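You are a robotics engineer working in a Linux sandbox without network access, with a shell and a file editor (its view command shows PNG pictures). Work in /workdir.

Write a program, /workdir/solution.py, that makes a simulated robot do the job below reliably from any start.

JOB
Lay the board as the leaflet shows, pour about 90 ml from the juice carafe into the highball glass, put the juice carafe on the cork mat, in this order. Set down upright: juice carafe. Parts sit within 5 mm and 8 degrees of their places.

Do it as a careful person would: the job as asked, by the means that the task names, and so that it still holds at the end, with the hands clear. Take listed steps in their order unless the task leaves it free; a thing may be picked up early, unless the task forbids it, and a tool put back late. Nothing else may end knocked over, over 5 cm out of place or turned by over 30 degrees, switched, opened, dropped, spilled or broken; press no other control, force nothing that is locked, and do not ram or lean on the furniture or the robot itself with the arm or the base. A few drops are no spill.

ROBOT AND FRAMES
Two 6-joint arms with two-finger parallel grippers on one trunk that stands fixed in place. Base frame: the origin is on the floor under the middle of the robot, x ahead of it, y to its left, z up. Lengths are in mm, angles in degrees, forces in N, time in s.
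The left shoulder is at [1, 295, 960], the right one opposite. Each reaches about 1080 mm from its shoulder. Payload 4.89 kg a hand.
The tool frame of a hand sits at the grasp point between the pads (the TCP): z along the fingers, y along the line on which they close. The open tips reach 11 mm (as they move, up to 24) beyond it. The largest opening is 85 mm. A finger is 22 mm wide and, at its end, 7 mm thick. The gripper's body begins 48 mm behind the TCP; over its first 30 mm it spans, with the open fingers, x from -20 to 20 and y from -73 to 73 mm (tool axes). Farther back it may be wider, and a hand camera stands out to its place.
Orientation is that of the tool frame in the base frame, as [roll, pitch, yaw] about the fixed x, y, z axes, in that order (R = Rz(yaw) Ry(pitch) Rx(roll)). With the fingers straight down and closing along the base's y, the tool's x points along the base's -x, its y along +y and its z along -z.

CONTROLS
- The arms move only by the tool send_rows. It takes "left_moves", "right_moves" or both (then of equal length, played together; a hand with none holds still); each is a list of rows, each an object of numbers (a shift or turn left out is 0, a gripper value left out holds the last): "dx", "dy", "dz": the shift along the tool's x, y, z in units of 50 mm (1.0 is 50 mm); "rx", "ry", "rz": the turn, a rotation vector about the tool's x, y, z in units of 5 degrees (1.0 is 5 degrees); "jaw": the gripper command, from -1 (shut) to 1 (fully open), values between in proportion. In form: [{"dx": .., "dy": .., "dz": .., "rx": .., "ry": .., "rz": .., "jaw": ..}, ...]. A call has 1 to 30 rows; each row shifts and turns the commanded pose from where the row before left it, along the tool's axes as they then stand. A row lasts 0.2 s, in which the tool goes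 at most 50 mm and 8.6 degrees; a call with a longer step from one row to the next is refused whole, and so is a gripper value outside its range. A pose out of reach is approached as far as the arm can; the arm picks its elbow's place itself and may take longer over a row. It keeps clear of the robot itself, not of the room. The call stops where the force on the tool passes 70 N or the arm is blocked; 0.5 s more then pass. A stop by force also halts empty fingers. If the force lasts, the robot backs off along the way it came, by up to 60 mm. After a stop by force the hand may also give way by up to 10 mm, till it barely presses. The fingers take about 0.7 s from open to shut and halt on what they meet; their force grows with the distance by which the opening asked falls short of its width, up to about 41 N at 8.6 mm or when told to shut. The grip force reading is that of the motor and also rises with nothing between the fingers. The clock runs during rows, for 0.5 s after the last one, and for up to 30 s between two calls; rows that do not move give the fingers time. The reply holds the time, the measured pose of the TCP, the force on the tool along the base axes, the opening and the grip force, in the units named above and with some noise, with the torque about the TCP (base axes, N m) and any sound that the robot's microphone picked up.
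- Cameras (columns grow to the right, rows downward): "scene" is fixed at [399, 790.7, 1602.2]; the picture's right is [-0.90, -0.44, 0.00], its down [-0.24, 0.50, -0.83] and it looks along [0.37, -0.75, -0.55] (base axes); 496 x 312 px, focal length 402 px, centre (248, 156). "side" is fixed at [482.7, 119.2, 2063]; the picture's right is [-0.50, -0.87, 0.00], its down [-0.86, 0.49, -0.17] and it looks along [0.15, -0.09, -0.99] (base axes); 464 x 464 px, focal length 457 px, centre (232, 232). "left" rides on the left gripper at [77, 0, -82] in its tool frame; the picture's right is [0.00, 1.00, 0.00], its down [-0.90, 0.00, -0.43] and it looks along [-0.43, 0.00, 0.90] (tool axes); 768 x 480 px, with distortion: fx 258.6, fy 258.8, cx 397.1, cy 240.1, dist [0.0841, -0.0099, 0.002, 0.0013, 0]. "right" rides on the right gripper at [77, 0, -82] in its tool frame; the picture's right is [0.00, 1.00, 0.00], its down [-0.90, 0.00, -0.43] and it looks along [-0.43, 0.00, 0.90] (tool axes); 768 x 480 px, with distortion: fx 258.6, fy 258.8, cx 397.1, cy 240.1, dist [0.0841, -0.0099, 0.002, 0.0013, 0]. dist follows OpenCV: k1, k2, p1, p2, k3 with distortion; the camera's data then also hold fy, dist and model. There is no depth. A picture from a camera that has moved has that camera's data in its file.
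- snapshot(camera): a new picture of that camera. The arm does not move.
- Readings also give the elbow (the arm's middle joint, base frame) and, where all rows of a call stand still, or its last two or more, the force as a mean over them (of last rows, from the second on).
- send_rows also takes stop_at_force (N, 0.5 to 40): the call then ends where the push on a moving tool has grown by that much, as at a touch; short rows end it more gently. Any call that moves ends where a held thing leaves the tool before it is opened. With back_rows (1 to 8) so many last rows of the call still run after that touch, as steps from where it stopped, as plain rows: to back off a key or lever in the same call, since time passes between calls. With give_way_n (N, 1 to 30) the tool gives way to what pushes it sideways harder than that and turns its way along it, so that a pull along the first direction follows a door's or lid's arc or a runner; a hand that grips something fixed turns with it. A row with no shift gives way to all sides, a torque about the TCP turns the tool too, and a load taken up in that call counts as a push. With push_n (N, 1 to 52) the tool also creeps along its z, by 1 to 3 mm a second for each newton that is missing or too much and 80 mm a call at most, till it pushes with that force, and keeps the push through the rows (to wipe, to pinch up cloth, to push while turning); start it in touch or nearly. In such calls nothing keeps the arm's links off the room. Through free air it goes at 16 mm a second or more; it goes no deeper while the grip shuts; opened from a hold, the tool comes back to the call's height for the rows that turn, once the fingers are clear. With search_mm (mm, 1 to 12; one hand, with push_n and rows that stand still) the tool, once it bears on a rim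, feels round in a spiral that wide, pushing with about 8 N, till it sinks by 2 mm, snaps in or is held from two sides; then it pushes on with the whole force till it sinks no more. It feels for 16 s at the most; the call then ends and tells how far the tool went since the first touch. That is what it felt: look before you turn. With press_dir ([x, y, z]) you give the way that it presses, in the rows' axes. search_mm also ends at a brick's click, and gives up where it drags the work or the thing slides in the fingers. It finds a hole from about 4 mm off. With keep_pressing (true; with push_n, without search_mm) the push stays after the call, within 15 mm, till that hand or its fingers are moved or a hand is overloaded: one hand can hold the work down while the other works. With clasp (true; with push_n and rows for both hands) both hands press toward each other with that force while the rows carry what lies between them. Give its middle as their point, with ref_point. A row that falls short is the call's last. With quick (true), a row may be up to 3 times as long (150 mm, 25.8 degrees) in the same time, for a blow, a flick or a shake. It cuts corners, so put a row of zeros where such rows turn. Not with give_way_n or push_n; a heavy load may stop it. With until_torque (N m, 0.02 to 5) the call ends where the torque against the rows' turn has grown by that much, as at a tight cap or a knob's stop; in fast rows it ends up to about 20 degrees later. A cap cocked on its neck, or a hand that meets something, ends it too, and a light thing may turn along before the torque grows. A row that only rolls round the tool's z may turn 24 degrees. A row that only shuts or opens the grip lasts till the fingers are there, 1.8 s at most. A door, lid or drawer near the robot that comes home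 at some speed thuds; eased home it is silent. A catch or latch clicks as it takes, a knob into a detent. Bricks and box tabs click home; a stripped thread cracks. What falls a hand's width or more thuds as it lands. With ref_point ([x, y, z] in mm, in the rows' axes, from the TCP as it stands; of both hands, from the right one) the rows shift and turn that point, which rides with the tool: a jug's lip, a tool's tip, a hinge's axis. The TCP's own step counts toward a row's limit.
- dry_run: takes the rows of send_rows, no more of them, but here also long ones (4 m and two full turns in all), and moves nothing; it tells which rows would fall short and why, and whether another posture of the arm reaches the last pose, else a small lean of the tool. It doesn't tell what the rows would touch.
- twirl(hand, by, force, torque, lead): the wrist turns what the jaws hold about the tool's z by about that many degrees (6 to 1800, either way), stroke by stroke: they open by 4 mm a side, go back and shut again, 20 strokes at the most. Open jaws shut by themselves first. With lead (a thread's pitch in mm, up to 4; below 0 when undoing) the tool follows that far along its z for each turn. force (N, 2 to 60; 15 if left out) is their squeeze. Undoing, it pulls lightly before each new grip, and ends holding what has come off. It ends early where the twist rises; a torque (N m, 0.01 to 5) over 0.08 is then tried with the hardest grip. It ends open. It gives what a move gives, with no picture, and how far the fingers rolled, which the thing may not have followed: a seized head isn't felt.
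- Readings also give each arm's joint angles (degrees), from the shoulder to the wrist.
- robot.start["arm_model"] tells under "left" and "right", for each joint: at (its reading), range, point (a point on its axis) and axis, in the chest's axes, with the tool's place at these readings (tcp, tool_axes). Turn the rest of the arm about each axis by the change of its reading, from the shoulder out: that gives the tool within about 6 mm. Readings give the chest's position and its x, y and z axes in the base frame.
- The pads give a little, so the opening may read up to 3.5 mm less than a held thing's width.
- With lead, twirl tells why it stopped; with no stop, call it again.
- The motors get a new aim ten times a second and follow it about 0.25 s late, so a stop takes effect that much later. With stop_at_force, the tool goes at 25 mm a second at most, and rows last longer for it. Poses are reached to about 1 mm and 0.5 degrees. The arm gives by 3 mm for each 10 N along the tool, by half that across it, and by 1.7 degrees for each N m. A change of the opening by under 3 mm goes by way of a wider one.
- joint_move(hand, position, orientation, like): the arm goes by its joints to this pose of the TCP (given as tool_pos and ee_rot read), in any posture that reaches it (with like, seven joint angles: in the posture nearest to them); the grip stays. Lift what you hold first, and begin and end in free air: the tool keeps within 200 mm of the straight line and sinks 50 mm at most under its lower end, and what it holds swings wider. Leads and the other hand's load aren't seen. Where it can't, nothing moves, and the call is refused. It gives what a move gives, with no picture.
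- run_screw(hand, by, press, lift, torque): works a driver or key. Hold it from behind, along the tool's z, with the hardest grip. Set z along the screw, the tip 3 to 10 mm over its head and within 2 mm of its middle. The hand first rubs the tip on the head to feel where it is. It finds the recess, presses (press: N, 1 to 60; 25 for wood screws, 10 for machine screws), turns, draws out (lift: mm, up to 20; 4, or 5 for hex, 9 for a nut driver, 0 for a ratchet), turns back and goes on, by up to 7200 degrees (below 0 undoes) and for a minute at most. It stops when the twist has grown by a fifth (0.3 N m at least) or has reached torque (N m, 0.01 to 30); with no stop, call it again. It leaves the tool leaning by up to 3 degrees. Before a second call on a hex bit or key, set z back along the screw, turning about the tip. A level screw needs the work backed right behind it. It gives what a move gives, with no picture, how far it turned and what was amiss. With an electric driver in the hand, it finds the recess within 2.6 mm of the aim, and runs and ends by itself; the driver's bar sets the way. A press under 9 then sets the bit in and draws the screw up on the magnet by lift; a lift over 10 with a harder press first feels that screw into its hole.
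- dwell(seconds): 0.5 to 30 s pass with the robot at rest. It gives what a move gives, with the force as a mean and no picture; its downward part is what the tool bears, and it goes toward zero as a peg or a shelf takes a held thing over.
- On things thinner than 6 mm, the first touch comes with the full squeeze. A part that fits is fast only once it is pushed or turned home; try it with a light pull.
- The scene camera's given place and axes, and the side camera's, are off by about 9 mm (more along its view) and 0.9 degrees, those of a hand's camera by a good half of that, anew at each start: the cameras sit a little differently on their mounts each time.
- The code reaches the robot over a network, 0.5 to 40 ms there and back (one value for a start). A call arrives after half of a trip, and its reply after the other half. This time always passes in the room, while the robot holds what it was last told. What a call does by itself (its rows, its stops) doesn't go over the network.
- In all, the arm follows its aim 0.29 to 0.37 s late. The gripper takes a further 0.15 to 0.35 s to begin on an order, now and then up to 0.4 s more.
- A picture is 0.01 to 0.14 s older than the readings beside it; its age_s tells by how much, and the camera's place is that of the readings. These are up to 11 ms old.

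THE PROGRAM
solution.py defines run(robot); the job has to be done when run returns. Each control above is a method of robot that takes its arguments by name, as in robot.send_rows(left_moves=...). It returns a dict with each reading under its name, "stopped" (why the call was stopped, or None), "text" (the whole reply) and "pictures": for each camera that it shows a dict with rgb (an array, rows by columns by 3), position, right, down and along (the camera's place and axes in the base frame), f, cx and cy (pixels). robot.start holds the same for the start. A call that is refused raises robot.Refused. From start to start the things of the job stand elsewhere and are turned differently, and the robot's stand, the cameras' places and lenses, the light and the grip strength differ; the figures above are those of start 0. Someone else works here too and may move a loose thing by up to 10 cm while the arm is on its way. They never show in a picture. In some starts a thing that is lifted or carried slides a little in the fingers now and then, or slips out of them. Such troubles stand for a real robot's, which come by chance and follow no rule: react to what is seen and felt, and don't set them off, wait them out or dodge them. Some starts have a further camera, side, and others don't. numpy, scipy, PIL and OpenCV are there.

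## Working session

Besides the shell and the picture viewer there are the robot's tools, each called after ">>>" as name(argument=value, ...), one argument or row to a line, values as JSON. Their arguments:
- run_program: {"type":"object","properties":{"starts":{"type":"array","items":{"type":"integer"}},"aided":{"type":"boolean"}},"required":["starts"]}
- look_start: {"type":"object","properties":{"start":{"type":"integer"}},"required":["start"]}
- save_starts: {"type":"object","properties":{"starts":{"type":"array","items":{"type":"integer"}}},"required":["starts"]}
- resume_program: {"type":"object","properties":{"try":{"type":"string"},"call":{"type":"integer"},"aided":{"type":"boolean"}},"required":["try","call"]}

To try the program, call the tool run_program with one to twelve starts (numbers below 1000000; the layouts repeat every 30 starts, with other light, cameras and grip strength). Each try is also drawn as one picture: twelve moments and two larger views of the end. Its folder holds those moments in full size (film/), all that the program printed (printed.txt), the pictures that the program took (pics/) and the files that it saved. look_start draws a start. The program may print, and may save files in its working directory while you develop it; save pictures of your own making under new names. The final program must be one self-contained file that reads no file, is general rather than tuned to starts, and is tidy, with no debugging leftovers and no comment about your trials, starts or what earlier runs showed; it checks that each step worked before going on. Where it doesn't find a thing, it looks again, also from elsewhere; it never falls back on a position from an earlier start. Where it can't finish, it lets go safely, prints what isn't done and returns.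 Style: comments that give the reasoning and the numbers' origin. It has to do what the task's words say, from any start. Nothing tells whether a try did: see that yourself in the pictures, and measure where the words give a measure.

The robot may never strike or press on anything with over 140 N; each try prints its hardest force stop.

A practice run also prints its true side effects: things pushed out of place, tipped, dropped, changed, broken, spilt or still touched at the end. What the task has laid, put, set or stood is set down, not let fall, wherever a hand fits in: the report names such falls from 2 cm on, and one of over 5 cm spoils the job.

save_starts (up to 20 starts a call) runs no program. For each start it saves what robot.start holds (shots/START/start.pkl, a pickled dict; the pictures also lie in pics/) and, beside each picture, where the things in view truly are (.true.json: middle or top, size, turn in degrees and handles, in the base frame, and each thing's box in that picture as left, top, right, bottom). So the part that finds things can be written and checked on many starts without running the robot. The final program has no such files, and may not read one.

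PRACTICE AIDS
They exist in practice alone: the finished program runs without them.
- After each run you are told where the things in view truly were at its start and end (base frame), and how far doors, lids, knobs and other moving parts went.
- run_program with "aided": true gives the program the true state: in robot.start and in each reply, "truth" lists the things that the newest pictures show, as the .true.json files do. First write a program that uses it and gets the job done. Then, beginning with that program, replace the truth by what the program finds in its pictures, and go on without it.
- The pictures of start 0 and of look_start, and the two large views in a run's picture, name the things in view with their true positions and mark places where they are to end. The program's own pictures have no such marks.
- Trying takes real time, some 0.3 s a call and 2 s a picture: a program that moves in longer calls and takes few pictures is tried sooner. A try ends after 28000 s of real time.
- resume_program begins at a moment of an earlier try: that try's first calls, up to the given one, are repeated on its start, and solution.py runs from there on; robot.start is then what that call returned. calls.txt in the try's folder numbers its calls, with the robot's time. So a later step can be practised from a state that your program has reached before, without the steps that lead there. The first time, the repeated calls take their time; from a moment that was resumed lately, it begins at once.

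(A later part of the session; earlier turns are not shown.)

```bash
cd /workdir && cat dev/parts/3_* dev/parts/4_*
```

```text
# ---------------------------------------------------------------- cameras

# Ranges of brightness, red over green and green over blue (see View.tones), sampled on the things.
COLOURS = {
    "wood": ((-1.7, -0.35), (0.09, 0.48), (-0.08, 0.26)),
    "cork": ((-0.95, -0.15), (0.18, 0.34), (0.26, 0.44)),
    "juice": ((-3.0, 0.0), (0.36, 9.0), (-0.3, 0.17)),
    "peel": ((-2.2, 0.2), (0.33, 1.2), (0.52, 9.0)),
    "almond": ((-2.2, -0.6), (0.3, 0.6), (0.18, 0.52)),
    "copper": ((-0.5, 0.6), (0.09, 0.32), (0.1, 0.36)),
    "china": ((-0.35, 0.4), (-0.08, 0.08), (-0.1, 0.08)),
    "steel": ((-2.0, -0.3), (-0.12, 0.16), (-0.15, 0.18)),
}


def blur(image, sigma):
    return cv2.GaussianBlur(np.asarray(image, np.float32), (0, 0), sigma)


def disc(radius):
    return cv2.getStructuringElement(cv2.MORPH_ELLIPSE, (2 * radius + 1, 2 * radius + 1))


def sample(image, pixels):
    """The image at pixels of any shape; zero outside it."""
    flat = pixels.reshape(-1, pixels.shape[-2], 2).astype(np.float32)
    values = cv2.remap(image, flat, None, cv2.INTER_LINEAR)
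    return values.reshape(pixels.shape[:-1] + image.shape[2:])


def level_grid(low, high, z, step):
    """Points of a level plane, x along the first axis."""
    x, y = np.meshgrid(*[np.arange(a, b + step, step) for a, b in zip(low, high)], indexing="ij")
    return np.stack([x, y, z + 0 * x], -1)


def edge_field(tones):
    """Edges as vectors at twice their angle, so that either side may be the darker one.

    Each is scaled by the strongest edge near it: faint glass counts as much as dark wood."""
    across, down = [cv2.Scharr(blur(tones, 0.6), cv2.CV_32F, *way) / 32 for way in ((1, 0), (0, 1))]
    xx, yy, xy = [blur(np.einsum("ijk,ijk->ij", a, b), 0.7)
                  for a, b in ((across, across), (down, down), (across, down))]
    floor = 3 * np.median(xx + yy) + 0.012 ** 2         # the grain, and the marble's clouds
    return np.dstack([yy - xx, -2 * xy]) / (cv2.dilate(xx + yy, disc(2)) + floor)[..., None]


def stated_pose(picture):
    pose = shift(*picture["position"])
    axes = np.c_[picture["right"], picture["down"], picture["along"]]
    pose[:3, :3] = Rotation.from_matrix(axes).as_matrix()
    return pose


class Camera:
    """A lens, the error of its stated place, and the colour in which it shows the marble."""

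    def __init__(self, picture, tool=None):
        self.shape = picture["rgb"].shape[:2]
        self.focal = np.array([picture["f"], picture.get("fy", picture["f"])])
        self.centre = np.array([picture["cx"], picture["cy"]]) - 0.5    # stated from pixel corners
        self.warp = np.array(picture.get("dist", np.zeros(5)), float)
        self.on_tool = None if tool is None else between(tool, stated_pose(picture))
        self.error = np.zeros(6)
        self.balance([picture["rgb"]])

    def balance(self, pictures):
        """The marble is the brightest large surface; the very brightest pixels mirror lamps."""
        logs = np.log(np.concatenate([rgb[::4, ::4].reshape(-1, 3) for rgb in pictures]) + 8.0)
        order = np.argsort(logs.sum(1))
        self.white = np.median(logs[order[int(0.65 * len(order)):int(0.92 * len(order))]], 0)

    def mount(self):
        return shift(*self.error[:3]) @ spin(self.error[3:])

    def pixels(self, points):
        """Project points given in the camera's frame, by OpenCV's lens model."""
        x, y = np.moveaxis(points[..., :2] / np.maximum(points[..., 2:], 1.0), -1, 0).clip(-4, 4)
        k1, k2, p1, p2, _ = self.warp
        r = np.minimum(x * x + y * y, 4.0)
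        gain = 1 + k1 * r + k2 * r * r + 2 * p1 * y + 2 * p2 * x
        return np.stack([x * gain + p2 * r, y * gain + p1 * r], -1) * self.focal + self.centre

    def rays(self, pixels):
        flat = ((pixels - self.centre) / self.focal).reshape(-1, 1, 2)
        ideal = cv2.undistortPointsIter(flat, np.eye(3), self.warp, None, None, (3, 20, 1e-7))
        return np.c_[ideal[:, 0], np.ones(len(flat))].reshape(pixels.shape[:-1] + (3,))

    def past_fingers(self, opening):
        """1 for the pixels that the gripper does not hide."""
        if self.on_tool is None:
            return np.ones(self.shape, np.float32)
        eye = self.on_tool @ self.mount()
        coarse = np.dstack(np.meshgrid(*[np.arange(1.5, n, 4) for n in self.shape[::-1]]))
        rays = self.rays(coarse) @ eye[:3, :3].T
        tip, pad = tip_reach(opening), opening / 2
        hidden = np.zeros(coarse.shape[:2], bool)
        for x in (-12, -6, 0, 6, 12):       # slices through finger, linkage and body
            hit = eye[:3, 3] + rays * ((x - eye[0, 3]) / np.minimum(rays[..., :1], -1e-3))
            out, back = np.abs(hit[..., 1]) - pad, tip - hit[..., 2]
            hidden |= (back > 3) & (out > -1) & (out < 14)
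            hidden |= ((back > 37) & (out > (40 - back) * pad / 45)
                       & (out < 33 + (back - 43) * max(32 - pad, 0) / 38))
            hidden |= (back > tip + 46) & (out < 20)
        free = cv2.resize(np.float32(~hidden), self.shape[::-1]) > 0.99
        return cv2.erode(np.float32(free), disc(2), borderValue=0)


class View:
    """One picture, with the maps that are drawn from it."""

    def __init__(self, camera, picture, tool=None, opening=WIDE_OPEN, load=None):
        self.camera, self.rgb = camera, picture["rgb"]
        # A hand camera's stated place strays by some 2 mm from the tool's measured pose.
        self.stated = stated_pose(picture) if tool is None else tool @ camera.on_tool
        self.opening, self.loads = opening, [Thing(load.kind, tool @ load.in_hand)] if load else []

    def pose(self):
        return self.stated @ self.camera.mount()

    def eye(self):
        return self.pose()[:3, 3]

    def local(self, points):
        return apply(np.linalg.inv(self.pose()), points)

    def pixels(self, points):
        return self.camera.pixels(self.local(points))

    def at(self, image, points):
        return sample(image, self.pixels(points))

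    def grain(self, points):
        """Millimetres of a level surface to the pixel."""
        away = self.eye() - points
        return length(away) ** 2 / np.maximum(away[..., 2], 1.0) / self.camera.focal[0]

    @cached_property
    def free(self):
        return self.camera.past_fingers(self.opening)

    @cached_property
    def tones(self):
        """Brightness, red over green, and green over blue, as logarithms, the marble's being 0."""
        red, green, blue = cv2.split(np.float32(np.log(self.rgb + 8.0) - self.camera.white))
        return (red + green + blue) / 3, blur(red - green, 0.8), blur(green - blue, 0.8)

    @cached_property
    def marble(self):
        bright, red, _ = self.tones
        return np.float32((bright > -0.55) & (np.abs(red) < 0.13)) * self.free

    @cached_property
    def edges(self):
        return edge_field(np.dstack(self.tones))

    @cached_property
    def colours(self):
        tones = np.dstack(self.tones)
        maps = {name: cv2.inRange(tones, *zip(*ranges)) for name, ranges in COLOURS.items()}
        maps["fruit"] = 255 * np.uint8(tones[..., 1] + tones[..., 2] > 0.58)     # peel, pith or pulp
        # Ice shows only by thin dark lines, where its edges mirror the dark room.
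        bright = blur(self.tones[0], 0.6)
        ground = cv2.morphologyEx(bright, cv2.MORPH_CLOSE, disc(3))
        maps["streaks"] = np.uint8(np.clip((ground - bright - 0.035) / 0.12, 0, 1) * (ground > -0.9) * 255)
        return maps

    def shows(self, points, things, beyond=0.0):
        """Which of the points neither the gripper, its load nor one of the things hides."""
        shown = self.at(self.free, points) > 0.99
        for thing in (*self.loads, *things):
            shown[shown] = ~thing.hides(points[shown], self.eye(), beyond)
        return shown

    def forget(self):
        """Drop the maps, after the camera has been calibrated."""
        self.__dict__ = {key: vars(self)[key] for key in ("camera", "rgb", "stated", "opening", "loads")}

    def of_load(self):
        """The same picture, for looking at the load instead of past it."""
        view = copy(self)
        view.loads = []
        return view


def veins(view, plane):
    """The marble's fine pattern as the view shows it on the plane, and where that is valid."""
    plain = cv2.erode(view.marble * (view.rgb.max(2) < 245), disc(3))
    bright, valid = cv2.split(view.at(np.dstack([view.tones[0], plain]), plane))
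    valid = np.float32((valid > 0.99) & (view.grain(plane) < 3.0))
    fine, wide = [blur(bright * valid, s) / (blur(valid, s) + 1e-4) for s in (1.5, 4.0)]
    detail = (fine - wide) * valid
    return np.tanh((detail - blur(detail, 5.0)) / 0.01) * valid, valid


def vein_matches(views, plane, reach, half=24):
    """Patches of marble found again in a second view: both views, both rays, and a weight."""
    for (a, (pattern_a, valid_a)), (b, (pattern_b, valid_b)) in combinations(
            [(k, veins(view, plane)) for k, view in enumerate(views)], 2):
        shared = cv2.blur(valid_a * valid_b, (2 * half + 1, 2 * half + 1))
        wide = half + reach
        for i, j in np.argwhere(shared[wide:-wide:32, wide:-wide:32] > 0.97) * 32 + wide:
            alike = cv2.matchTemplate(pattern_b[i - wide:i + wide + 1, j - wide:j + wide + 1],
                                      pattern_a[i - half:i + half + 1, j - half:j + half + 1],
                                      cv2.TM_CCOEFF_NORMED)
            u, v = np.unravel_index(alike.argmax(), alike.shape)
            if alike[u, v] < 0.55 or min(u, v) == 0 or max(u, v) == 2 * reach:
                continue
            # A quadric through the peak gives its place between pixels, and how well it is pinned.
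            peak = alike[u - 1:u + 2, v - 1:v + 2].astype(float)
            slope = np.array([peak[2, 1] - peak[0, 1], peak[1, 2] - peak[1, 0]]) / 2
            twist = (peak[0, 2] + peak[2, 0] - peak[0, 0] - peak[2, 2]) / 4
            bend = np.array([[3 * peak[1, 1] - peak[:, 1].sum(), twist],
                             [twist, 3 * peak[1, 1] - peak[1].sum()]])
            if np.linalg.eigvalsh(bend)[0] > 0.01:
                there = plane[i + u - reach, j + v - reach] + [*np.linalg.solve(bend, slope), 0]
                yield (a, b, views[a].local(plane[i, j]), views[b].local(there),
                       np.linalg.cholesky(bend / (0.3 * (1.1 - peak[1, 1]))).T)


def calibrate(views, area):
    """Find how the hand cameras truly sit: only then do all views agree on the marble's veins."""
    cameras = list(dict.fromkeys(view.camera for view in views))
    plane = level_grid(area.min(0)[:2], area.max(0)[:2], COUNTER, 1.0)
    likely = np.tile([4.0, 4.0, 4.0, 0.5, 0.5, 0.5], len(cameras))      # the stated errors

    def misfit(errors):
        for camera, error in zip(cameras, errors.reshape(-1, 6)):
            camera.error = error.copy()
        poses = np.array([view.pose() for view in views])
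        hits = []
        for index, rays in ((first, rays_first), (second, rays_second)):
            eyes, ways = poses[index, :3, 3], np.einsum("nij,nj->ni", poses[index, :3, :3], rays)
            hits.append(eyes[:, :2] + ways[:, :2] * (COUNTER - eyes[:, 2:]) / ways[:, 2:])
        return np.r_[np.einsum("nij,nj->ni", weights, hits[0] - hits[1]).ravel(),
                     0.1 * errors / likely]

    errors = np.concatenate([camera.error for camera in cameras])
    for reach in (20, 4):
        matches = list(vein_matches(views, plane, reach))
        if len(matches) < 40:
            return np.inf
        first, second, rays_first, rays_second, weights = map(np.array, zip(*matches))
        for loss in ("soft_l1", "cauchy"):
            errors = least_squares(misfit, errors, loss=loss, f_scale=0.4).x
        left_over = np.median(np.abs(misfit(errors)))
        for view in views:
            view.forget()
    return left_over


def work_area(views):
    """Points of the counter around the board, from the uncalibrated pictures of the start."""
    plane = level_grid((0, -1300), (1300, 1300), COUNTER, 10.0)
    seen, marble, wood = 0.1, 0.0, 0.0
    for view in views:
        bright, red, yellow = view.tones
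        brown = (np.abs(bright + 0.85) < 0.45) & (np.abs(red - 0.28) < 0.2) & (yellow < red + 0.03)
        maps = view.at(np.dstack([view.free, view.marble, brown * view.free]), plane)
        seen, marble, wood = seen + maps[..., 0], marble + maps[..., 1], wood + maps[..., 2]
    # The board is a brown patch 130 mm wide with marble all round it.
    around = (blur(marble, 14) - blur(marble, 7) / 4) / (blur(seen, 14) - blur(seen, 7) / 4)
    score = blur(wood / (seen + 0.5), 4) * around ** 2
    board = plane[np.unravel_index(score.argmax(), score.shape)]
    near = length(plane - board) < WORK_RADIUS
    slab = cv2.morphologyEx(np.uint8((marble / seen > 0.45) & near), cv2.MORPH_OPEN, disc(3))
    hull = cv2.convexHull(cv2.findNonZero(slab | (length(plane - board) < 250)))
    inside = (cv2.fillConvexPoly(slab, hull, 1) > 0) & near
    return plane[::4, ::4][inside[::4, ::4]]


# ---------------------------------------------------------------- finding things in pictures
# A thing is known by its marks: (feature, points in its frame, weight). The feature is a colour,
# or "edge", whose points come in pairs: the ends of short pieces of line.

Sighting = namedtuple("Sighting", "score seen pose")


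def line(a, b, piece=6.0):
    points = np.linspace(a, b, max(int(length(np.subtract(a, b)) / piece), 1) + 1)
    return np.stack([points[:-1], points[1:]], 1)


def loop(points):
    return np.stack([points, np.roll(points, -1, 0)], 1)


def sides(size, z, corner=0.0, piece=6.0):
    """The straight parts of a level rectangle with rounded corners."""
    x, y = size[0] / 2, size[1] / 2
    return np.vstack([line((corner - x, k * y, z), (x - corner, k * y, z), piece) for k in (-1, 1)]
                     + [line((k * x, corner - y, z), (k * x, y - corner, z), piece) for k in (-1, 1)])


def patch(half_x, half_y, z, step):
    return level_grid((-half_x, -half_y), (half_x, half_y), z, step).reshape(-1, 3)


def rim(kind, inset):
    points = ring(ROUND[kind][0] - inset, ROUND[kind][1], 60)
    if kind == "carafe":        # the spout rises from the circle over some 30 degrees a side
        off = np.abs(np.degrees(np.arctan2(points[:, 1], points[:, 0])))
        points[:, :2] *= 1 + np.interp(off, (0, 10, 20, 30, 40), (8.2, 5.9, 2.7, 1, 0))[:, None] / 28
    return loop(points)


def on_leaflet(a, b):
    """A line on the sheet, between points given across it and up its slope."""
    return apply(turn("y", LEAFLET_LEAN), line((0, *a), (0, *b), 14.0))


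MARKS = {
    "board": [("edge", sides(BOARD, BOARD[2], 14.0), 1.0),
              ("edge", np.vstack([loop(ring(GLASS_SEAT_R, BOARD[2], 40, GLASS_SEAT)),
                                  loop(ring(RAMEKIN_SEAT_R, BOARD[2], 36, RAMEKIN_SEAT)),
                                  sides(GROOVE_SIZE, BOARD[2]) + (*GROOVE, 0)]), 1.0),
              ("wood", patch(105, 45, BOARD[2], 30), 0.5)],
    "mat": [("edge", sides(MAT, MAT[2], 3.0), 1.0), ("cork", patch(40, 40, MAT[2], 20), 0.7)],
    "glass": [("edge", np.vstack([rim("glass", 0.3), rim("glass", 2.3)]), 1.0),
              ("juice", ring(9, 24, 8), 0.3), ("juice", ring(9, 85, 8), -0.2)],
    "carafe": [("edge", np.vstack([rim("carafe", 0.3), rim("carafe", 2.3)]), 1.0),
               ("juice", ring(16, 85, 8), 0.3)],
    "tumbler": [("edge", rim("tumbler", 0.3), 1.0)],
    "ramekin": [("edge", rim("ramekin", 3.3), 1.0), ("china", ring(24.7, 34, 24), 0.3),
                ("almond", ring(8, 22, 12), 0.5)],
    "cup": [("edge", np.vstack([rim("cup", 0.2), rim("cup", 2.6)]), 1.0), ("steel", ring(20, 40, 16), 0.1)],
    "pan": [("edge", sides(np.subtract(PAN, 3), PAN[2], 12.0), 1.0),
            ("wood", patch(60, 60, PAN[2], 30), -0.5)],
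    "straw": [("edge", sides((STRAW_LENGTH, 2 * STRAW_R), 0.0)[:-2], 1.0),
              ("edge", sides((STRAW_LENGTH, 4.0), 0.0, piece=1.0)[-8:], 0.3),
              ("copper", patch(88, 0, 0.0, 4), 0.5), ("copper", ring(88, 0.0, 2), 0.15),
              ("copper", ring(92, 0.0, 2), -0.15)],
    "rest": [("edge", sides(REST, 4.0), 1.0), ("wood", patch(54, 9, 6.0, 6), 1.0)],
    "leaflet": [("edge", on_leaflet((-205, 0), (205, 0)), 1.0),
                ("edge", on_leaflet((-200, 143), (200, 143)), 1.0),
                ("wood", on_leaflet((-190, 64), (-110, 64))[:, 0], 1.0),
                ("edge", np.vstack([on_leaflet((y, 10), (y, 200)) for y in (-210, -101, 0, 101, 210)]), 2.0)],
    # These two look different from each side; their marks here serve only to come upon them.
    "wedge": [("peel", ring(5, 20, 6), 1.0)],
    "cube": [("streaks", patch(12, 12, 17.0, 3), 1.0), ("streaks", ring(30, 17.0), -1.5)],
}
SYMMETRY = {"board": 360, "mat": 90, "pan": 90, "straw": 180, "rest": 180, "leaflet": 360,
            "carafe": 360, "wedge": 360, "cube": 90}       # the others look alike at any turn
SEE_THROUGH = {"cube": 200.0}     # things this far behind the ice would be taken for its lines


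def cube_marks(eye):
    """Through each face show the cube's far edges, drawn nearer by refraction (index 1.5)."""
    half, lines = CUBE / 2, []
    for axis, sign in product(range(3), (-1, 1)):
        normal, first, second = sign * np.roll(np.eye(3), -axis, 0)
        middle = half * (UP + normal)
        ray = (middle - eye) / length(middle - eye)
        facing = -ray @ normal
        if facing > 0.12:
            first, second = [way if way @ ray > 0 else -way for way in (first, second)]
            u, v = [half - 1 - 21 * (ray @ way) / np.sqrt(1.25 + facing ** 2) for way in (first, second)]
            corner = middle + u * first + v * second
            lines += [line(corner, corner - (10 + v) * second, 2.0),
                      line(corner, corner - (10 + u) * first, 2.0)]
    lines = np.vstack(lines)
    return [("edge", lines, 1.0), ("streaks", lines.mean(1), 1.0)]


def wedge_marks(eye):
    """The wedge's outline as seen from the eye, with fruit inside it and none outside."""
    points = SURFACE["wedge"]
    ray = (points.mean(0) - eye) / length(points.mean(0) - eye)
    first = np.cross(ray, (0.36, 0.48, 0.8))
    flat = (points - eye) @ np.c_[first, np.cross(ray, first)] / ((points - eye) @ ray)[:, None]
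    hull = points[cv2.convexHull(np.float32(flat), returnPoints=False).ravel()]
    lines = np.vstack([line(a, b, 3.0) for a, b in loop(hull)])
    outward = np.cross(lines[:, 1] - lines[:, 0], ray)
    outward *= 2.0 / length(outward)[:, None]
    return [("edge", lines, 1.0), ("fruit", lines.mean(1) - outward, 1.0),
            ("fruit", lines.mean(1) + outward, -1.0)]


def marks_of(kind, eye):
    """The marks as they show from an eye, which is given in the thing's frame."""
    if kind == "straw":         # it is round: its outline always faces the eye
        facing = turn("x", np.degrees(np.arctan2(-eye[1], eye[2])))
        return [(feature, apply(facing, points), weight) for feature, points, weight in MARKS[kind]]
    return cube_marks(eye) if kind == "cube" else wedge_marks(eye) if kind == "wedge" else MARKS[kind]


def sample_blurred(image, pixels, sigma):
    low = np.clip(pixels.reshape(-1, 2).min(0) - 3 * sigma, 0, np.subtract(image.shape[1::-1], 2)).astype(int)
    high = np.maximum(pixels.reshape(-1, 2).max(0) + 3 * sigma, low).astype(int) + 2
    part = np.float32(image[low[1]:high[1], low[0]:high[0]])
    return sample(blur(part, sigma) if sigma > 0.4 else part, pixels - low)


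def about(point, vector):
    return shift(*point) @ spin(vector) @ shift(*-point)


def on_level(kind):
    """The moves of a thing that stays level; a unit of each shifts its outline by about 1 mm."""
    turning = 57.3 / length(SURFACE[kind][:, :2]).max() * {"carafe": 3}.get(kind, kind in SYMMETRY)
    return lambda pose, by: shift(*by[:2]) @ about(pose[:3, 3], by[2] * turning * UP) @ pose


def in_fingers(kind, tool, pivot):
    """The moves of a thing between the pads: two slides, and a swing about where it is held.

    The wedge rolls about its length instead; the glass and the ramekin hang plumb."""
    turning = {"wedge": 3.0, "straw": 1.0, "carafe": 0.7}.get(kind, 0.0)

    def moved(pose, by):
        axis = pose[:3, 0] if kind == "wedge" else tool[:3, 1]
        swung = about(apply(pose, pivot), by[2] * turning * axis) @ pose
        return shift(*tool[:3, :3] @ (by[0], 0, by[1])) @ swung
    return moved


def agreement(kind, pose, views, others, moved, offsets, softness):
    """How well the marks show (about 1 at best) for each offset from the pose, and how much
    of the thing the best view sees."""
    nudged = [moved(pose, unit) for unit in np.eye(3)]
    sums, counts, seen = {}, {}, 0.0
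    for view in views:
        distance = length(view.eye() - apply(pose, SURFACE[kind].mean(0)))
        sigma = softness * view.camera.focal[0] / distance
        marks = marks_of(kind, apply(np.linalg.inv(pose), view.eye()))
        middles = [points.mean(1) if feature == "edge" else points for feature, points, _ in marks]
        shown = view.shows(apply(pose, np.vstack(middles)), others, SEE_THROUGH.get(kind, 0.0))
        shown = np.split(shown, np.cumsum([len(points) for points in middles]))
        seen = max(seen, shown[0].mean())
        for k, (feature, points, _) in enumerate(marks):
            if not shown[k].any():
                continue
            here, *there = view.pixels(np.array([apply(p, middles[k][shown[k]]) for p in (pose, *nudged)]))
            pixels = here + np.tensordot(offsets, np.array(there) - here, 1)
            if feature == "edge":
                way = np.diff(view.pixels(apply(pose, points[shown[k]])), axis=1)[:, 0] @ (1, 1j)
                way = (way / np.maximum(abs(way), 1e-6)) ** 2
                values = (sample_blurred(view.edges, pixels, sigma) * np.c_[way.real, way.imag]).sum(2)
            else:
                values = sample_blurred(view.colours[feature], pixels, sigma) / 255
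            trust = (300 / distance) ** 2 / len(points)
            sums[k] = sums.get(k, 0) + trust * values.sum(1)
            counts[k] = counts.get(k, 0.25) + trust * shown[k].sum()
    weights = [weight for _, _, weight in marks]
    total = sum((weights[k] * sums[k] / counts[k] for k in sums), np.zeros(len(offsets)))
    return total / sum(w for w in weights if w > 0), seen


def fit(kind, pose, views, others=(), steps=(2.0, 0.8, 0.25), moved=None):
    """Shift and turn the pose, by ever finer steps, to where the marks agree best."""
    moved = moved or on_level(kind)
    if kind == "straw":         # it shows in the groove, though that is inside the board's outline
        others = [thing for thing in others if thing.kind != "board"]
    grid = np.array(list(product(range(-3, 4), repeat=3)), float)
    views = [view for view in views if view.at(view.free, apply(pose, SURFACE[kind])).any()]
    if not views:
        return Sighting(0.0, 0.0, pose)
    for step in steps:
        scores, seen = agreement(kind, pose, views, others, moved, grid * step, 0.6 * step)
        best = (scores - 1e-4 * length(grid)).argmax()
        pose = moved(pose, grid[best] * step)
    return Sighting(scores[best], seen, pose)


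def plan_of(feature, plane, views, others, beyond):
    """A feature as the views together show it on a level plane."""
    total, count = 0.0, 0.15
    for view in views:
        pixels = np.float32(view.pixels(plane))
        if feature == "edge":
            values = sample(blur(view.edges, 1.2), pixels).view(np.complex64)[..., 0]
            way = np.sqrt(values)
            along_x, along_y = np.gradient(pixels.view(np.complex64)[..., 0])
            way = (way * along_y.conj()).imag - 1j * (way * along_x.conj()).imag
            values = abs(values) * (way / (abs(way) + 1e-9)) ** 2
        else:
            values = sample(blur(view.colours[feature], 1.2), pixels) / 255
        coarse = plane[::2, ::2]
        trust = view.shows(coarse, others, beyond) * np.minimum(350 / length(coarse - view.eye()), 1) ** 2
        trust = cv2.erode(np.kron(trust, np.ones((2, 2)))[:len(plane), :plane.shape[1]], disc(1))
        total, count = total + trust * values, count + trust
    return total / count


def guesses(kind, area, z, views, others, count):
    """The likeliest poses in the area for a thing at height z, by its level marks."""
    marks = [mark for mark in MARKS[kind] if np.ptp(mark[1][..., 2]) < 1]
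    size = max(length(points[..., :2]).max() for _, points, _ in marks)
    step = max(3.0, size / 30)
    plane = level_grid(area.min(0)[:2] - size, area.max(0)[:2] + size, z, step)
    plans = {key: plan_of(key[0], plane + key[1] * UP, views, others, SEE_THROUGH.get(kind, 0.0))
             for key in {(feature, points.flat[2]) for feature, points, _ in marks}}
    half = int(size / step) + 2
    best, best_yaw = np.full(plane.shape[:2], -np.inf), np.zeros(plane.shape[:2])
    for yaw in np.arange(0, SYMMETRY.get(kind, 1) if marks[0][0] == "edge" else 1, 110 * step / size):
        score = 0.0
        for feature, points, weight in marks:
            flat = apply(turn("z", yaw), points) @ (1, 1j, 0)
            values = np.ones(len(flat))
            if feature == "edge":
                flat, values = flat.mean(1), np.exp(2j * np.angle(flat[:, 1] - flat[:, 0]))
            stencil = np.zeros((2 * half + 1,) * 2, complex)
            cells = np.round([flat.real / step, flat.imag / step]).astype(int) + half
            np.add.at(stencil, tuple(cells), values * weight / len(values))
            for part in (np.real, np.imag) if feature == "edge" else (np.real,):
                score = score + cv2.filter2D(np.float32(part(plans[feature, points.flat[2]])), -1,
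                                             np.float32(part(stencil)), borderType=cv2.BORDER_CONSTANT)
        best_yaw[score > best] = yaw
        best = np.maximum(best, score)
    outline = ConvexHull(area[:, :2]).equations
    best[(plane[..., :2] @ outline[:, :2].T + outline[:, 2]).max(2) > 10] = -np.inf
    poses = []
    for _ in range(count):
        cell = np.unravel_index(best.argmax(), best.shape)
        poses.append(placed(*plane[cell], best_yaw[cell]))
        best[length(plane - plane[cell]) < 26] = -np.inf
    return poses


def ground(point, things):
    """The height of whatever a small thing would lie on at this point."""
    for thing in things:
        size, top = {"pan": (PAN, PAN_FLOOR), "board": (BOARD, BOARD[2]),
                     "mat": (MAT, MAT[2])}.get(thing.kind, ((0, 0), 0))
        if np.all(np.abs(apply(np.linalg.inv(thing.pose), point)[:2]) < np.array(size[:2]) / 2):
            return COUNTER + top
    return COUNTER


def on_rim(vessel, yaw):
    """The wedge with its notch on a vessel's rim, on the side given by yaw."""
    radius, height = ROUND[vessel.kind]
    return placed(*vessel.pose[:3, 3], yaw) @ shift(radius - 1.5, 0, height - NOTCH)


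def ways_to_lie(kind, guess, things):
    """The poses that a guess stands for: what its level marks cannot tell apart."""
    x, y, _ = spot = guess[:3, 3]
    z = ground(spot, things)
    if kind == "cube":
        return [placed(x, y, z, yaw) for yaw in (0, 30, 60)]
    if kind == "wedge":
        lying = turn("x", -WEDGE_LYING) @ shift(z=-20)
        return ([placed(x, y, z, yaw) for yaw in range(0, 180, 30)]
                + [shift(z=20 * cos(WEDGE_LYING)) @ placed(x, y, z, yaw) @ lying for yaw in range(0, 360, 30)]
                + [on_rim(thing, np.angle((spot - thing.pose[:3, 3]) @ (1, 1j, 0), True))
                   for thing in things if thing.kind in ("cup", "glass") and apart(guess, thing.pose) < 50])
    if kind == "straw":
        return [placed(x, y, height, yaw_of(guess)) for height in (z + STRAW_R, COUNTER + STRAW_ON_REST)]
    if kind in ("glass", "ramekin", "carafe"):
        return [placed(x, y, height, yaw_of(guess)) for height in {z, min(z, COUNTER + SEAT)}]
    return [guess, guess @ turn("z", 180)] if kind == "board" else [guess]


def best_first(sightings):
    return sorted(sightings, key=lambda sighting: -sighting.score)


def find(kind, area, views, others):
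    """The best sightings of a kind of thing in the area, the best first."""
    # On the counter, on the board or the rest, and for the wedge up on the glass.
    heights = {"straw": (STRAW_R, STRAW_ON_REST), "glass": (0, SEAT + 3), "ramekin": (0, SEAT + 3),
               "wedge": (0, SEAT + ROUND["glass"][1] - NOTCH)}.get(kind, (0,))
    count = {"cube": 16, "wedge": 2, "cup": 6, "rest": 6}.get(kind, 3)
    sightings = []
    for guess in [g for z in heights for g in guesses(kind, area, COUNTER + z, views, others, count)]:
        rough = best_first(fit(kind, pose, views, others, (2.5,)) for pose in ways_to_lie(kind, guess, others))
        sightings += best_first(fit(kind, s.pose, views, others) for s in rough[:1 + len(rough) // 3])[:1]
    if kind in ("cup", "rest"):     # the ramekin's rim and the board's edge look much like these
        sightings = [s for s in sightings if ground(s.pose[:3, 3], others) == COUNTER
                     and all(apart(s.pose, t.pose) > 40 for t in others if t.kind in ROUND)]
    return best_first(sightings)


def juice_level(carafe, view):
    """Height of the juice in the upright carafe: where its far wall stops showing red."""
    heights = np.arange(20.0, 130.0, 0.25)
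    away = np.angle((carafe[:3, 3] - view.eye()) @ (1, 1j, 0), True)
    wall = apply(placed(*carafe[:3, 3], away - 30), ring(CARAFE_BORE, 0.0, 120)[:21])
    points = wall + heights[:, None, None] * UP
    shown = view.shows(points, ())
    red = (np.minimum(view.at(view.tones[1], points), 0.9) * shown).sum(1) / (shown.sum(1) + 1e-6)
    drop = (red[:-8] - red[8:]) * (shown[:-8] & shown[8:]).any(1)       # over 2 mm
    return heights[drop.argmax() + 4] if drop.max() > 0.12 else None
```

```bash
cd /workdir && cat dev/parts/5_* dev/parts/6_*
```

```text
# ---------------------------------------------------------------- moving

QUICK, STEADY, GENTLE = (46.0, 8.0), (26.0, 7.0), (12.0, 3.0)      # mm and degrees to a row
STILL = {"dx": 0.0}


def blend(a, b, parts, upright=False, swing=None):
    """Poses at these parts of the way from a to b, turning about the vertical by swing.

    With upright the tool's lean turns along, so that what it holds is never tipped."""
    (lean_a, yaw_a), (lean_b, yaw_b) = lean_and_yaw(a), lean_and_yaw(b)
    swing = wrapped(yaw_b - yaw_a) if swing is None else swing
    along = 1j * np.radians(swing) * upright
    poses = []
    for part in parts:
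        lean = ((1 - part) * complex(*lean_a) * np.exp(part * along)
                + part * complex(*lean_b) * np.exp((part - 1) * along))
        poses.append(shift(*(1 - part) * a[:3, 3] + part * b[:3, 3])
                     @ leaning((lean.real, lean.imag), yaw_a + part * swing))
    return poses


def steps_between(a, b, pace):
    way = between(a, b)
    return max(length(way[:3, 3]) / pace[0], length(turn_of(way)) / pace[1])


def eased(a, b, pace, upright=False):
    """One pose a row from a to b, starting and ending slowly."""
    steps = steps_between(a, b, pace)
    count = int(np.ceil(steps + min(steps, 2.0)))
    speed = np.minimum(np.minimum(np.arange(count), np.arange(count)[::-1]) + 1, 3)
    return blend(a, b, np.cumsum(speed) / max(speed.sum(), 1), upright)


def other(hand):
    return HANDS[hand == "left"]


class Arms:
    """Moves the hands, and keeps the latest readings and the poses last commanded."""

    def __init__(self, robot):
        self.robot, self.read = robot, robot.start
        self.aim = {hand: self.pose(hand) for hand in HANDS}
        self.base = {hand: np.add(robot.start["chest position"],
                                  robot.start["arm_model"][hand]["point"][0]) for hand in HANDS}

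    def pose(self, hand):
        pose = shift(*self.read[hand + "_tool_pos"])
        pose[:3, :3] = Rotation.from_euler("xyz", self.read[hand + "_ee_rot"], True).as_matrix()
        return pose

    def opening(self, hand):
        return self.read[hand + "_width"]

    def send(self, hand, rows, **options):
        self.read = self.robot.send_rows(**{hand + "_moves": rows}, **options)
        if self.read["stopped"]:
            self.aim[hand] = self.pose(hand)
        return self.read["stopped"]

    def follow(self, hand, poses, **options):
        """Go through the poses, one a row. Returns why the arm stopped early, if it did."""
        rows = []
        for pose in poses:
            # A step that is too long for a row is split.
            count = max(int(np.ceil(steps_between(self.aim[hand], pose, (49.5, 8.5)))), 1)
            for part in blend(self.aim[hand], pose, np.arange(1, count + 1) / count):
                step = between(self.aim[hand], part)
                rows.append(dict(zip(("dx", "dy", "dz", "rx", "ry", "rz"),
                                     np.r_[step[:3, 3] / 50, turn_of(step) / 5].tolist())))
                self.aim[hand] = part
        for first in range(0, len(rows), 30):
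            if self.send(hand, rows[first:first + 30], **options):
                return self.read["stopped"]
        # Rows are relative, so the aim is drawn toward the reading lest small errors add up.
        short = steps_between(self.pose(hand), self.aim[hand], (10.0, 4.0)) > 1
        self.aim[hand] = blend(self.aim[hand], self.pose(hand), [1.0 if short else 0.45])[0]
        return "it fell short" if short else None

    def move(self, hand, stations, pace=QUICK, upright=False):
        """Go straight from one station to the next."""
        legs = [eased(a, b, pace, upright) for a, b in zip([self.aim[hand], *stations], stations)]
        while legs:
            poses = legs.pop(0)
            while legs and len(poses) + len(legs[0]) <= 30:     # a call ends at a station
                poses += legs.pop(0)
            why = self.follow(hand, poses)
            if why:
                raise Failed(f"the {hand} arm stopped on its way: {why}")

    def feel(self, hand, pose, force=3.0, step=1.5):
        """Go slowly toward a pose until something is touched. Returns whether it was."""
        count = int(np.ceil(steps_between(self.aim[hand], pose, (step, 1.0))))
        poses = blend(self.aim[hand], pose, np.arange(1, count + 1) / count)
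        return bool(self.follow(hand, poses, stop_at_force=force))

    def rest(self, hand, rows=2):
        self.send(hand, [STILL] * rows)

    def jaws(self, hand, opening):
        if abs(self.opening(hand) - opening) > 1:
            self.send(hand, [{"jaw": float(2 * opening / WIDE_OPEN - 1)}])
        return self.opening(hand)


class Room:
    """What stands where, and how the arms get past it."""

    def __init__(self, arms):
        self.arms, self.things = arms, []
        self.held = dict.fromkeys(HANDS)
        self.bare = None        # points of the counter, and the room on bare marble round each

    def all(self, kind):
        return [thing for thing in self.things if thing.kind == kind]

    def the(self, kind):
        if not self.all(kind):
            raise Failed(f"the {kind} was not found")
        return self.all(kind)[0]

    def besides(self, thing):
        """The other things that stand about."""
        return [each for each in self.things if each is not thing and each.in_hand is None]

    def balls(self, hand, poses, opening, load=None):
        on_tool = hand_balls(round(opening))
        if load:
            points = apply(load.in_hand, SURFACE[load.kind])
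            on_tool = np.vstack([on_tool, np.c_[points, np.zeros(len(points))]])
        return np.concatenate([carried(poses, on_tool), solve_arm(self.arms.base[hand], poses)[1]], 1)

    def crowding(self, hand, poses, opening, load=None, near=(), things=None):
        """How tight each pose is: 0 in the open, infinite out of reach or in contact.

        The fingers and the load may touch the things named in near, and the counter."""
        poses = np.reshape(poses, (-1, 4, 4))
        joints = solve_arm(self.arms.base[hand], poses)[0]
        slack = np.minimum(joints - JOINT_LOW, JOINT_HIGH - joints)
        cost = np.where(slack.min(1) > 0, 0.5 * (np.maximum(1 - slack / 18, 0) ** 2).sum(1), np.inf)
        reached = np.flatnonzero(slack.min(1) > 0)
        balls = self.balls(hand, poses[reached], opening, load)
        centres, radii = balls[..., :3], balls[..., 3]
        bulky = radii > 0

        def penalty(gaps, wished):
            tight = np.maximum(1 - gaps / wished, 0).max(1, initial=0)
            return np.where(gaps.min(1, initial=np.inf) > 1.5, 2 * tight ** 2, np.inf)

        cost[reached] += penalty(np.where(bulky, centres[..., 2] - radii - COUNTER, np.inf), 14.0)
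        for thing in self.things if things is None else things:
            if thing.in_hand is None:
                surface = thing.surface()
                close = np.all((centres > surface.min(0) - 85) & (centres < surface.max(0) + 85), -1)
                close &= bulky | (thing not in near)
                gaps = np.full(close.shape, np.inf)
                gaps[close] = thing.distance(centres[close]) - radii[close]
                cost[reached] += penalty(gaps, 10.0 if thing in near else 12.0 + radii / 4)
        return cost

    def gap_between_arms(self, hand, poses, opening=WIDE_OPEN, other_pose=None, other_opening=WIDE_OPEN):
        other_pose = self.arms.aim[other(hand)] if other_pose is None else other_pose
        theirs = self.balls(other(hand), other_pose[None], other_opening)[0]
        theirs = theirs[theirs[:, 3] > 0]
        ours = self.balls(hand, np.reshape(poses, (-1, 4, 4)), opening)
        ours = ours[:, ours[0, :, 3] > 0, None]
        return (length(ours[..., :3] - theirs[:, :3]) - ours[..., 3] - theirs[:, 3]).min((1, 2))

    def route(self, hand, start, goal, opening, load=None, things=None, alone=False):
        """Stations of the shortest way that keeps its distance, or None.

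        A way may rise, draw back toward the shoulder, step aside, or turn the long way round.
        A load stays level, and an open vessel rather goes round things than over them."""
        upright, vessel = bool(load), bool(load) and load.kind in ROUND
        swing = wrapped(lean_and_yaw(goal)[1] - lean_and_yaw(start)[1])
        across = np.cross(UP, goal[:3, 3] - start[:3, 3]) / max(apart(start, goal), 1.0)

        def drawn_up(pose, rise, back):
            inward = (self.arms.base[hand] - pose[:3, 3])[:2]
            top = pose[2, 3] if rise is None else max(start[2, 3], goal[2, 3]) + rise
            return shift(*back * inward / length(inward), top - pose[2, 3]) @ pose

        def detour(rise, back, aside, extra_turn):
            climb = 0.0 if rise is None else 0.05 + rise / (150.0 if vessel else 500.0)
            return climb + back / 600.0 + abs(aside) / 500.0 + 0.2 * extra_turn

        best, least = None, np.inf
        for way in sorted(product((None, 0, 40, 90, 150), (0, 110), (0, -70, 70, -150, 150), (0, 1)),
                          key=lambda way: detour(*way)):
            if detour(*way) >= least:
                break
            rise, back, aside, extra_turn = way
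            stations = [start, drawn_up(start, rise, back), drawn_up(goal, rise, back), goal]
            if aside or extra_turn:
                long_way = swing - 360 * extra_turn * np.sign(swing)
                middle = blend(*stations[1:3], [0.5], upright, long_way)[0]
                stations.insert(2, shift(*aside * across) @ middle)
            if not in_range(solve_arm(self.arms.base[hand], np.array(stations[1:]))[0]).all():
                continue
            poses = np.array([pose for a, b in zip(stations, stations[1:])
                              for pose in eased(a, b, (20.0, 9.0), upright)[1:]] + [goal])
            joints = solve_arm(self.arms.base[hand], poses)[0]
            if in_range(joints).all() and (alone or self.gap_between_arms(hand, poses).min() > 20):
                cost = detour(*way) + self.crowding(hand, poses, opening, load, (), things).sum()
                if cost < least:
                    best, least = stations[1:], cost
        return best

    def go(self, hand, goal):
        arms, load = self.arms, self.held[hand]
        if self.crowding(hand, arms.aim[hand], arms.opening(hand), load)[0] == np.inf:
            arms.feel(hand, raised(arms.aim[hand], 50), 8.0, 4.0)       # out of a tight spot first
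        stations = self.route(hand, arms.aim[hand], goal, arms.opening(hand), load)
        if stations is None:
            raise Failed(f"the {hand} arm finds no free way")
        arms.move(hand, stations, STEADY if load else QUICK, upright=bool(load))

    def park(self, hand):
        """Take the hand back before its own shoulder, high over the counter's edge."""
        base = self.arms.base[hand]
        goal = shift(base[0] + 300, base[1] * 1.2, COUNTER + 330) @ DOWN
        if steps_between(self.arms.aim[hand], goal, QUICK) > 0.5:
            self.go(hand, goal)


# ---------------------------------------------------------------- looking

# Yaw of the tool, its lean away from the camera's side, and its height over the counter. Turns,
# leans and heights must all differ to pin down a camera; the lowest clears the carafe by 75 mm.
SURVEY = ((0, 12, 300), (80, -10, 260), (160, 0, 235), (30, 20, 235), (-70, 10, 280), (0, 0, 260))

# The least score that counts as a sighting, in the order of search: what is found hides what
# stands behind it from the searches that follow. Bare marble and look-alikes score less.
LEAST_SCORE = {"leaflet": 0.4, "carafe": 0.42, "glass": 0.37, "tumbler": 0.3, "board": 0.5, "pan": 0.35,
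               "mat": 0.55, "ramekin": 0.48, "cup": 0.22, "wedge": 0.25, "straw": 0.36, "rest": 0.45,
               "cube": 0.18}
BYSTANDERS = ("leaflet", "tumbler", "pan", "cup", "rest")       # the job can do without these


class Eyes:
    """Takes the pictures and keeps the room's things up to date."""

    def __init__(self, room):
        self.room, self.arms = room, room.arms
        pictures = self.arms.read["pictures"]
        self.cameras = {name: Camera(picture, self.arms.pose(name) if name in HANDS else None)
                        for name, picture in pictures.items()}
        self.calibrated, self.expected = False, {"cube": CUBES}
        area = work_area([View(self.cameras[name], pictures[name]) for name in pictures])
        self.area = area[np.min([length(area - base) for base in self.arms.base.values()], 0) < REACH]

    def snap(self, hand):
        """A picture from the hand, once it has come to rest."""
        self.arms.rest(hand, 1)
        picture = self.arms.robot.snapshot(camera=hand)["pictures"][hand]
        return View(self.cameras[hand], picture, self.arms.pose(hand), self.arms.opening(hand),
                    self.room.held[hand])

    def sight(self, hand, poses, points):
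        """How well each point would show from each pose of the hand: 0 if not, 1 from 300 mm."""
        camera, load = self.cameras[hand], self.room.held[hand]
        eyes = poses @ camera.on_tool @ camera.mount()
        away = points - eyes[:, None, :3, 3]
        free = cv2.erode(camera.past_fingers(self.arms.opening(hand)), disc(12))
        shown = sample(free, camera.pixels(away @ eyes[:, :3, :3]))
        if load:
            shown *= [~Thing(load.kind, pose @ load.in_hand).hides(points, eye[:3, 3])
                      for pose, eye in zip(poses, eyes)]
        return shown * np.minimum(300 * -away[..., 2] / length(away) ** 2, 1.0) ** 2

    def sweep(self, area, turned=0.0):
        """Pictures that together show all of the area several times."""
        views, unseen = [], np.exp(-(length(area - area.mean(0)) / 450) ** 2)   # most in the middle
        spots = level_grid(area.min(0)[:2] - 100, area.max(0)[:2] + 100, COUNTER, 50.0).reshape(-1, 3)
        for hand in HANDS:
            self.room.park(other(hand))
            self.arms.jaws(hand, WIDE_OPEN)
            # Each arm sees to its own side, and stays short of the leaflet's top edge.
            ours, theirs = [length(area - self.arms.base[h]) for h in (hand, other(hand))]
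            share = np.clip(1 + (theirs - ours) / 300, 0.1, 1.0)
            near = spots[(length(spots - self.arms.base[hand]) < 760) & (spots[:, 0] > 250)]
            for yaw, lean, height in SURVEY:
                attitude = turn("z", turned + yaw * (1 if hand == "left" else -1)) @ leaning((lean, 0), 0)
                poses = np.array([shift(*spot + height * UP) @ attitude for spot in near])
                poses = poses[(self.room.crowding(hand, poses, WIDE_OPEN) < 0.2)
                              & (self.room.gap_between_arms(hand, poses) > 80)]
                if len(poses):
                    sights = self.sight(hand, poses, area)
                    best = (sights @ (unseen * share)).argmax()
                    unseen *= 1 - 0.9 * sights[best]
                    self.room.go(hand, poses[best])
                    views.append(self.snap(hand))
        return views

    def missing(self):
        return [kind for kind in LEAST_SCORE if len(self.room.all(kind)) < self.expected.get(kind, 1)]

    def drop_absent(self, views):
        """Forget the things that the views plainly show not to be where they were."""
        for thing in self.room.besides(None):
            close = [view for view in views if length(view.eye() - thing.pose[:3, 3]) < 450]
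            sighting = fit(thing.kind, thing.pose, close, self.room.besides(thing), (0.8,))
            if sighting.seen > 0.8 and sighting.score < 0.6 * LEAST_SCORE[thing.kind]:
                self.room.things.remove(thing)

    def take_stock(self, area, views):
        self.drop_absent(views)
        for kind in self.missing():
            for sighting in find(kind, area, views, self.room.besides(None)):
                new = all(apart(sighting.pose, twin.pose) > CUBE - 3 for twin in self.room.all(kind))
                if new and sighting.score > LEAST_SCORE[kind] and kind in self.missing():
                    self.room.things.append(Thing(kind, sighting.pose))

    def note_bare_marble(self, views):
        """How far each point of the area is from the counter's edge or anything dark on it."""
        plane = level_grid(self.area.min(0)[:2], self.area.max(0)[:2], COUNTER, 10.0)
        seen, marble = cv2.split(sum(view.at(np.dstack([view.free, view.marble]), plane) for view in views))
        bare = np.pad(np.uint8(blur(marble / (seen + 0.1), 0.8) > 0.5), 1)
        cells = np.round((self.area - plane[0, 0])[:, :2] / 10).astype(int) + 1
        self.room.bare = self.area, 10 * cv2.distanceTransform(bare, cv2.DIST_L2, 5)[tuple(cells.T)]

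    def survey(self):
        """Calibrate the hand cameras and find everything; look from more sides if need be."""
        views = []
        for turned in (0.0, 40.0, -40.0):
            views += self.sweep(self.area, turned)
            if not self.calibrated:
                for camera in {view.camera for view in views}:
                    camera.balance([view.rgb for view in views if view.camera is camera])
                self.calibrated = calibrate(views, self.area) < 0.5
            if self.calibrated:
                self.take_stock(self.area, views)
                self.note_bare_marble(views)
                if not self.missing():
                    return
        self.expected.update({kind: 0 for kind in self.missing() if kind in BYSTANDERS})
        if self.missing():
            raise Failed(f"the {self.missing()[0]} was not found")

    def look_round(self, hand, points, count):
        """Close pictures of the points, each from a new side."""
        room, load, middle = self.room, self.room.held[hand], points.mean(0)
        on_tool = self.cameras[hand].on_tool
        if load:
            attitudes = [leaning(*lean_and_yaw(self.arms.aim[hand]))]
        else:
            attitudes = [leaning((lean, 0), 0) for lean in (0, 25)]
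        spread = length(points - middle).max()
        # The middle of the points on a ray through the picture's free upper half.
        poses = np.array([shift(*middle) @ turn("z", yaw) @ attitude @ shift(*-apply(on_tool, far * np.array(ray)))
                          for attitude, yaw, far, ray in product(
                              attitudes, range(0, 360, 30), (170 + spread, 250 + spread),
                              ((0, -0.15, 1), (0, -0.45, 0.9), (-0.6, -0.25, 0.75), (0.6, -0.25, 0.75)))])
        poses = poses[room.crowding(hand, poses, self.arms.opening(hand), load) < 0.1]
        eyes = (poses @ on_tool)[:, :3, 3]
        worth = self.sight(hand, poses, points).mean(1) if len(poses) else np.zeros(0)
        for thing in room.besides(None):
            if thing.distance(middle) > 35:
                worth *= [1 - thing.hides(points, eye).mean() for eye in eyes]
        sides = (eyes - middle) / length(eyes - middle)[:, None]
        views = []
        while len(views) < count and worth.max(initial=0) > 0.02:
            way = np.array([steps_between(self.arms.aim[hand], pose, QUICK) for pose in poses])
            best = (worth / (30 + way)).argmax()
            if room.route(hand, self.arms.aim[hand], poses[best], self.arms.opening(hand), load):
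                room.go(hand, poses[best])
                views.append(self.snap(hand))
                worth *= np.minimum(length(sides - sides[best]) / 0.6, 1)
            worth[best] = 0
        return views

    def sees(self, thing, views):
        """Whether the thing is about where it was; if so, its pose is brought up to date."""
        sighting = fit(thing.kind, thing.pose, views, self.room.besides(thing))
        if sighting.score > LEAST_SCORE[thing.kind] and sighting.seen > 0.4:
            thing.pose = sighting.pose
        return thing.pose is sighting.pose

    def search(self, thing, hand):
        """Look from several sides around where a thing was; it may be 100 mm from there."""
        self.room.things.remove(thing)
        around = np.vstack([ring(radius, COUNTER, 12, thing.pose[:2, 3]) for radius in (50, 130)])
        top = SURFACE[thing.kind][:, 2].max()
        self.take_stock(around, self.look_round(hand, around + top * UP, 3))
        for found in self.room.all(thing.kind):
            found.just_found = apart(found.pose, thing.pose) < 5

    def confirm(self, thing, hand, view):
        """Make sure of a thing in one picture. A search that has just done so counts for more."""
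        trusted, thing.just_found = thing.just_found, False
        if not (self.sees(thing, [view]) or trusted):
            self.search(thing, hand)
            raise Failed(f"the {thing.kind} did not show where it had been")

    def sees_load(self, hand, view, pivot):
        """Whether the load shows in the fingers; if so, its pose there is brought up to date."""
        thing, tool = self.room.held[hand], self.arms.pose(hand)
        sighting = fit(thing.kind, tool @ thing.in_hand, [view.of_load()], (), (2.5, 1.2, 0.6, 0.25),
                       in_fingers(thing.kind, tool, pivot))
        if sighting.score > 0.8 * LEAST_SCORE[thing.kind]:
            thing.pose, thing.in_hand = sighting.pose, between(tool, sighting.pose)
        return thing.pose is sighting.pose
```

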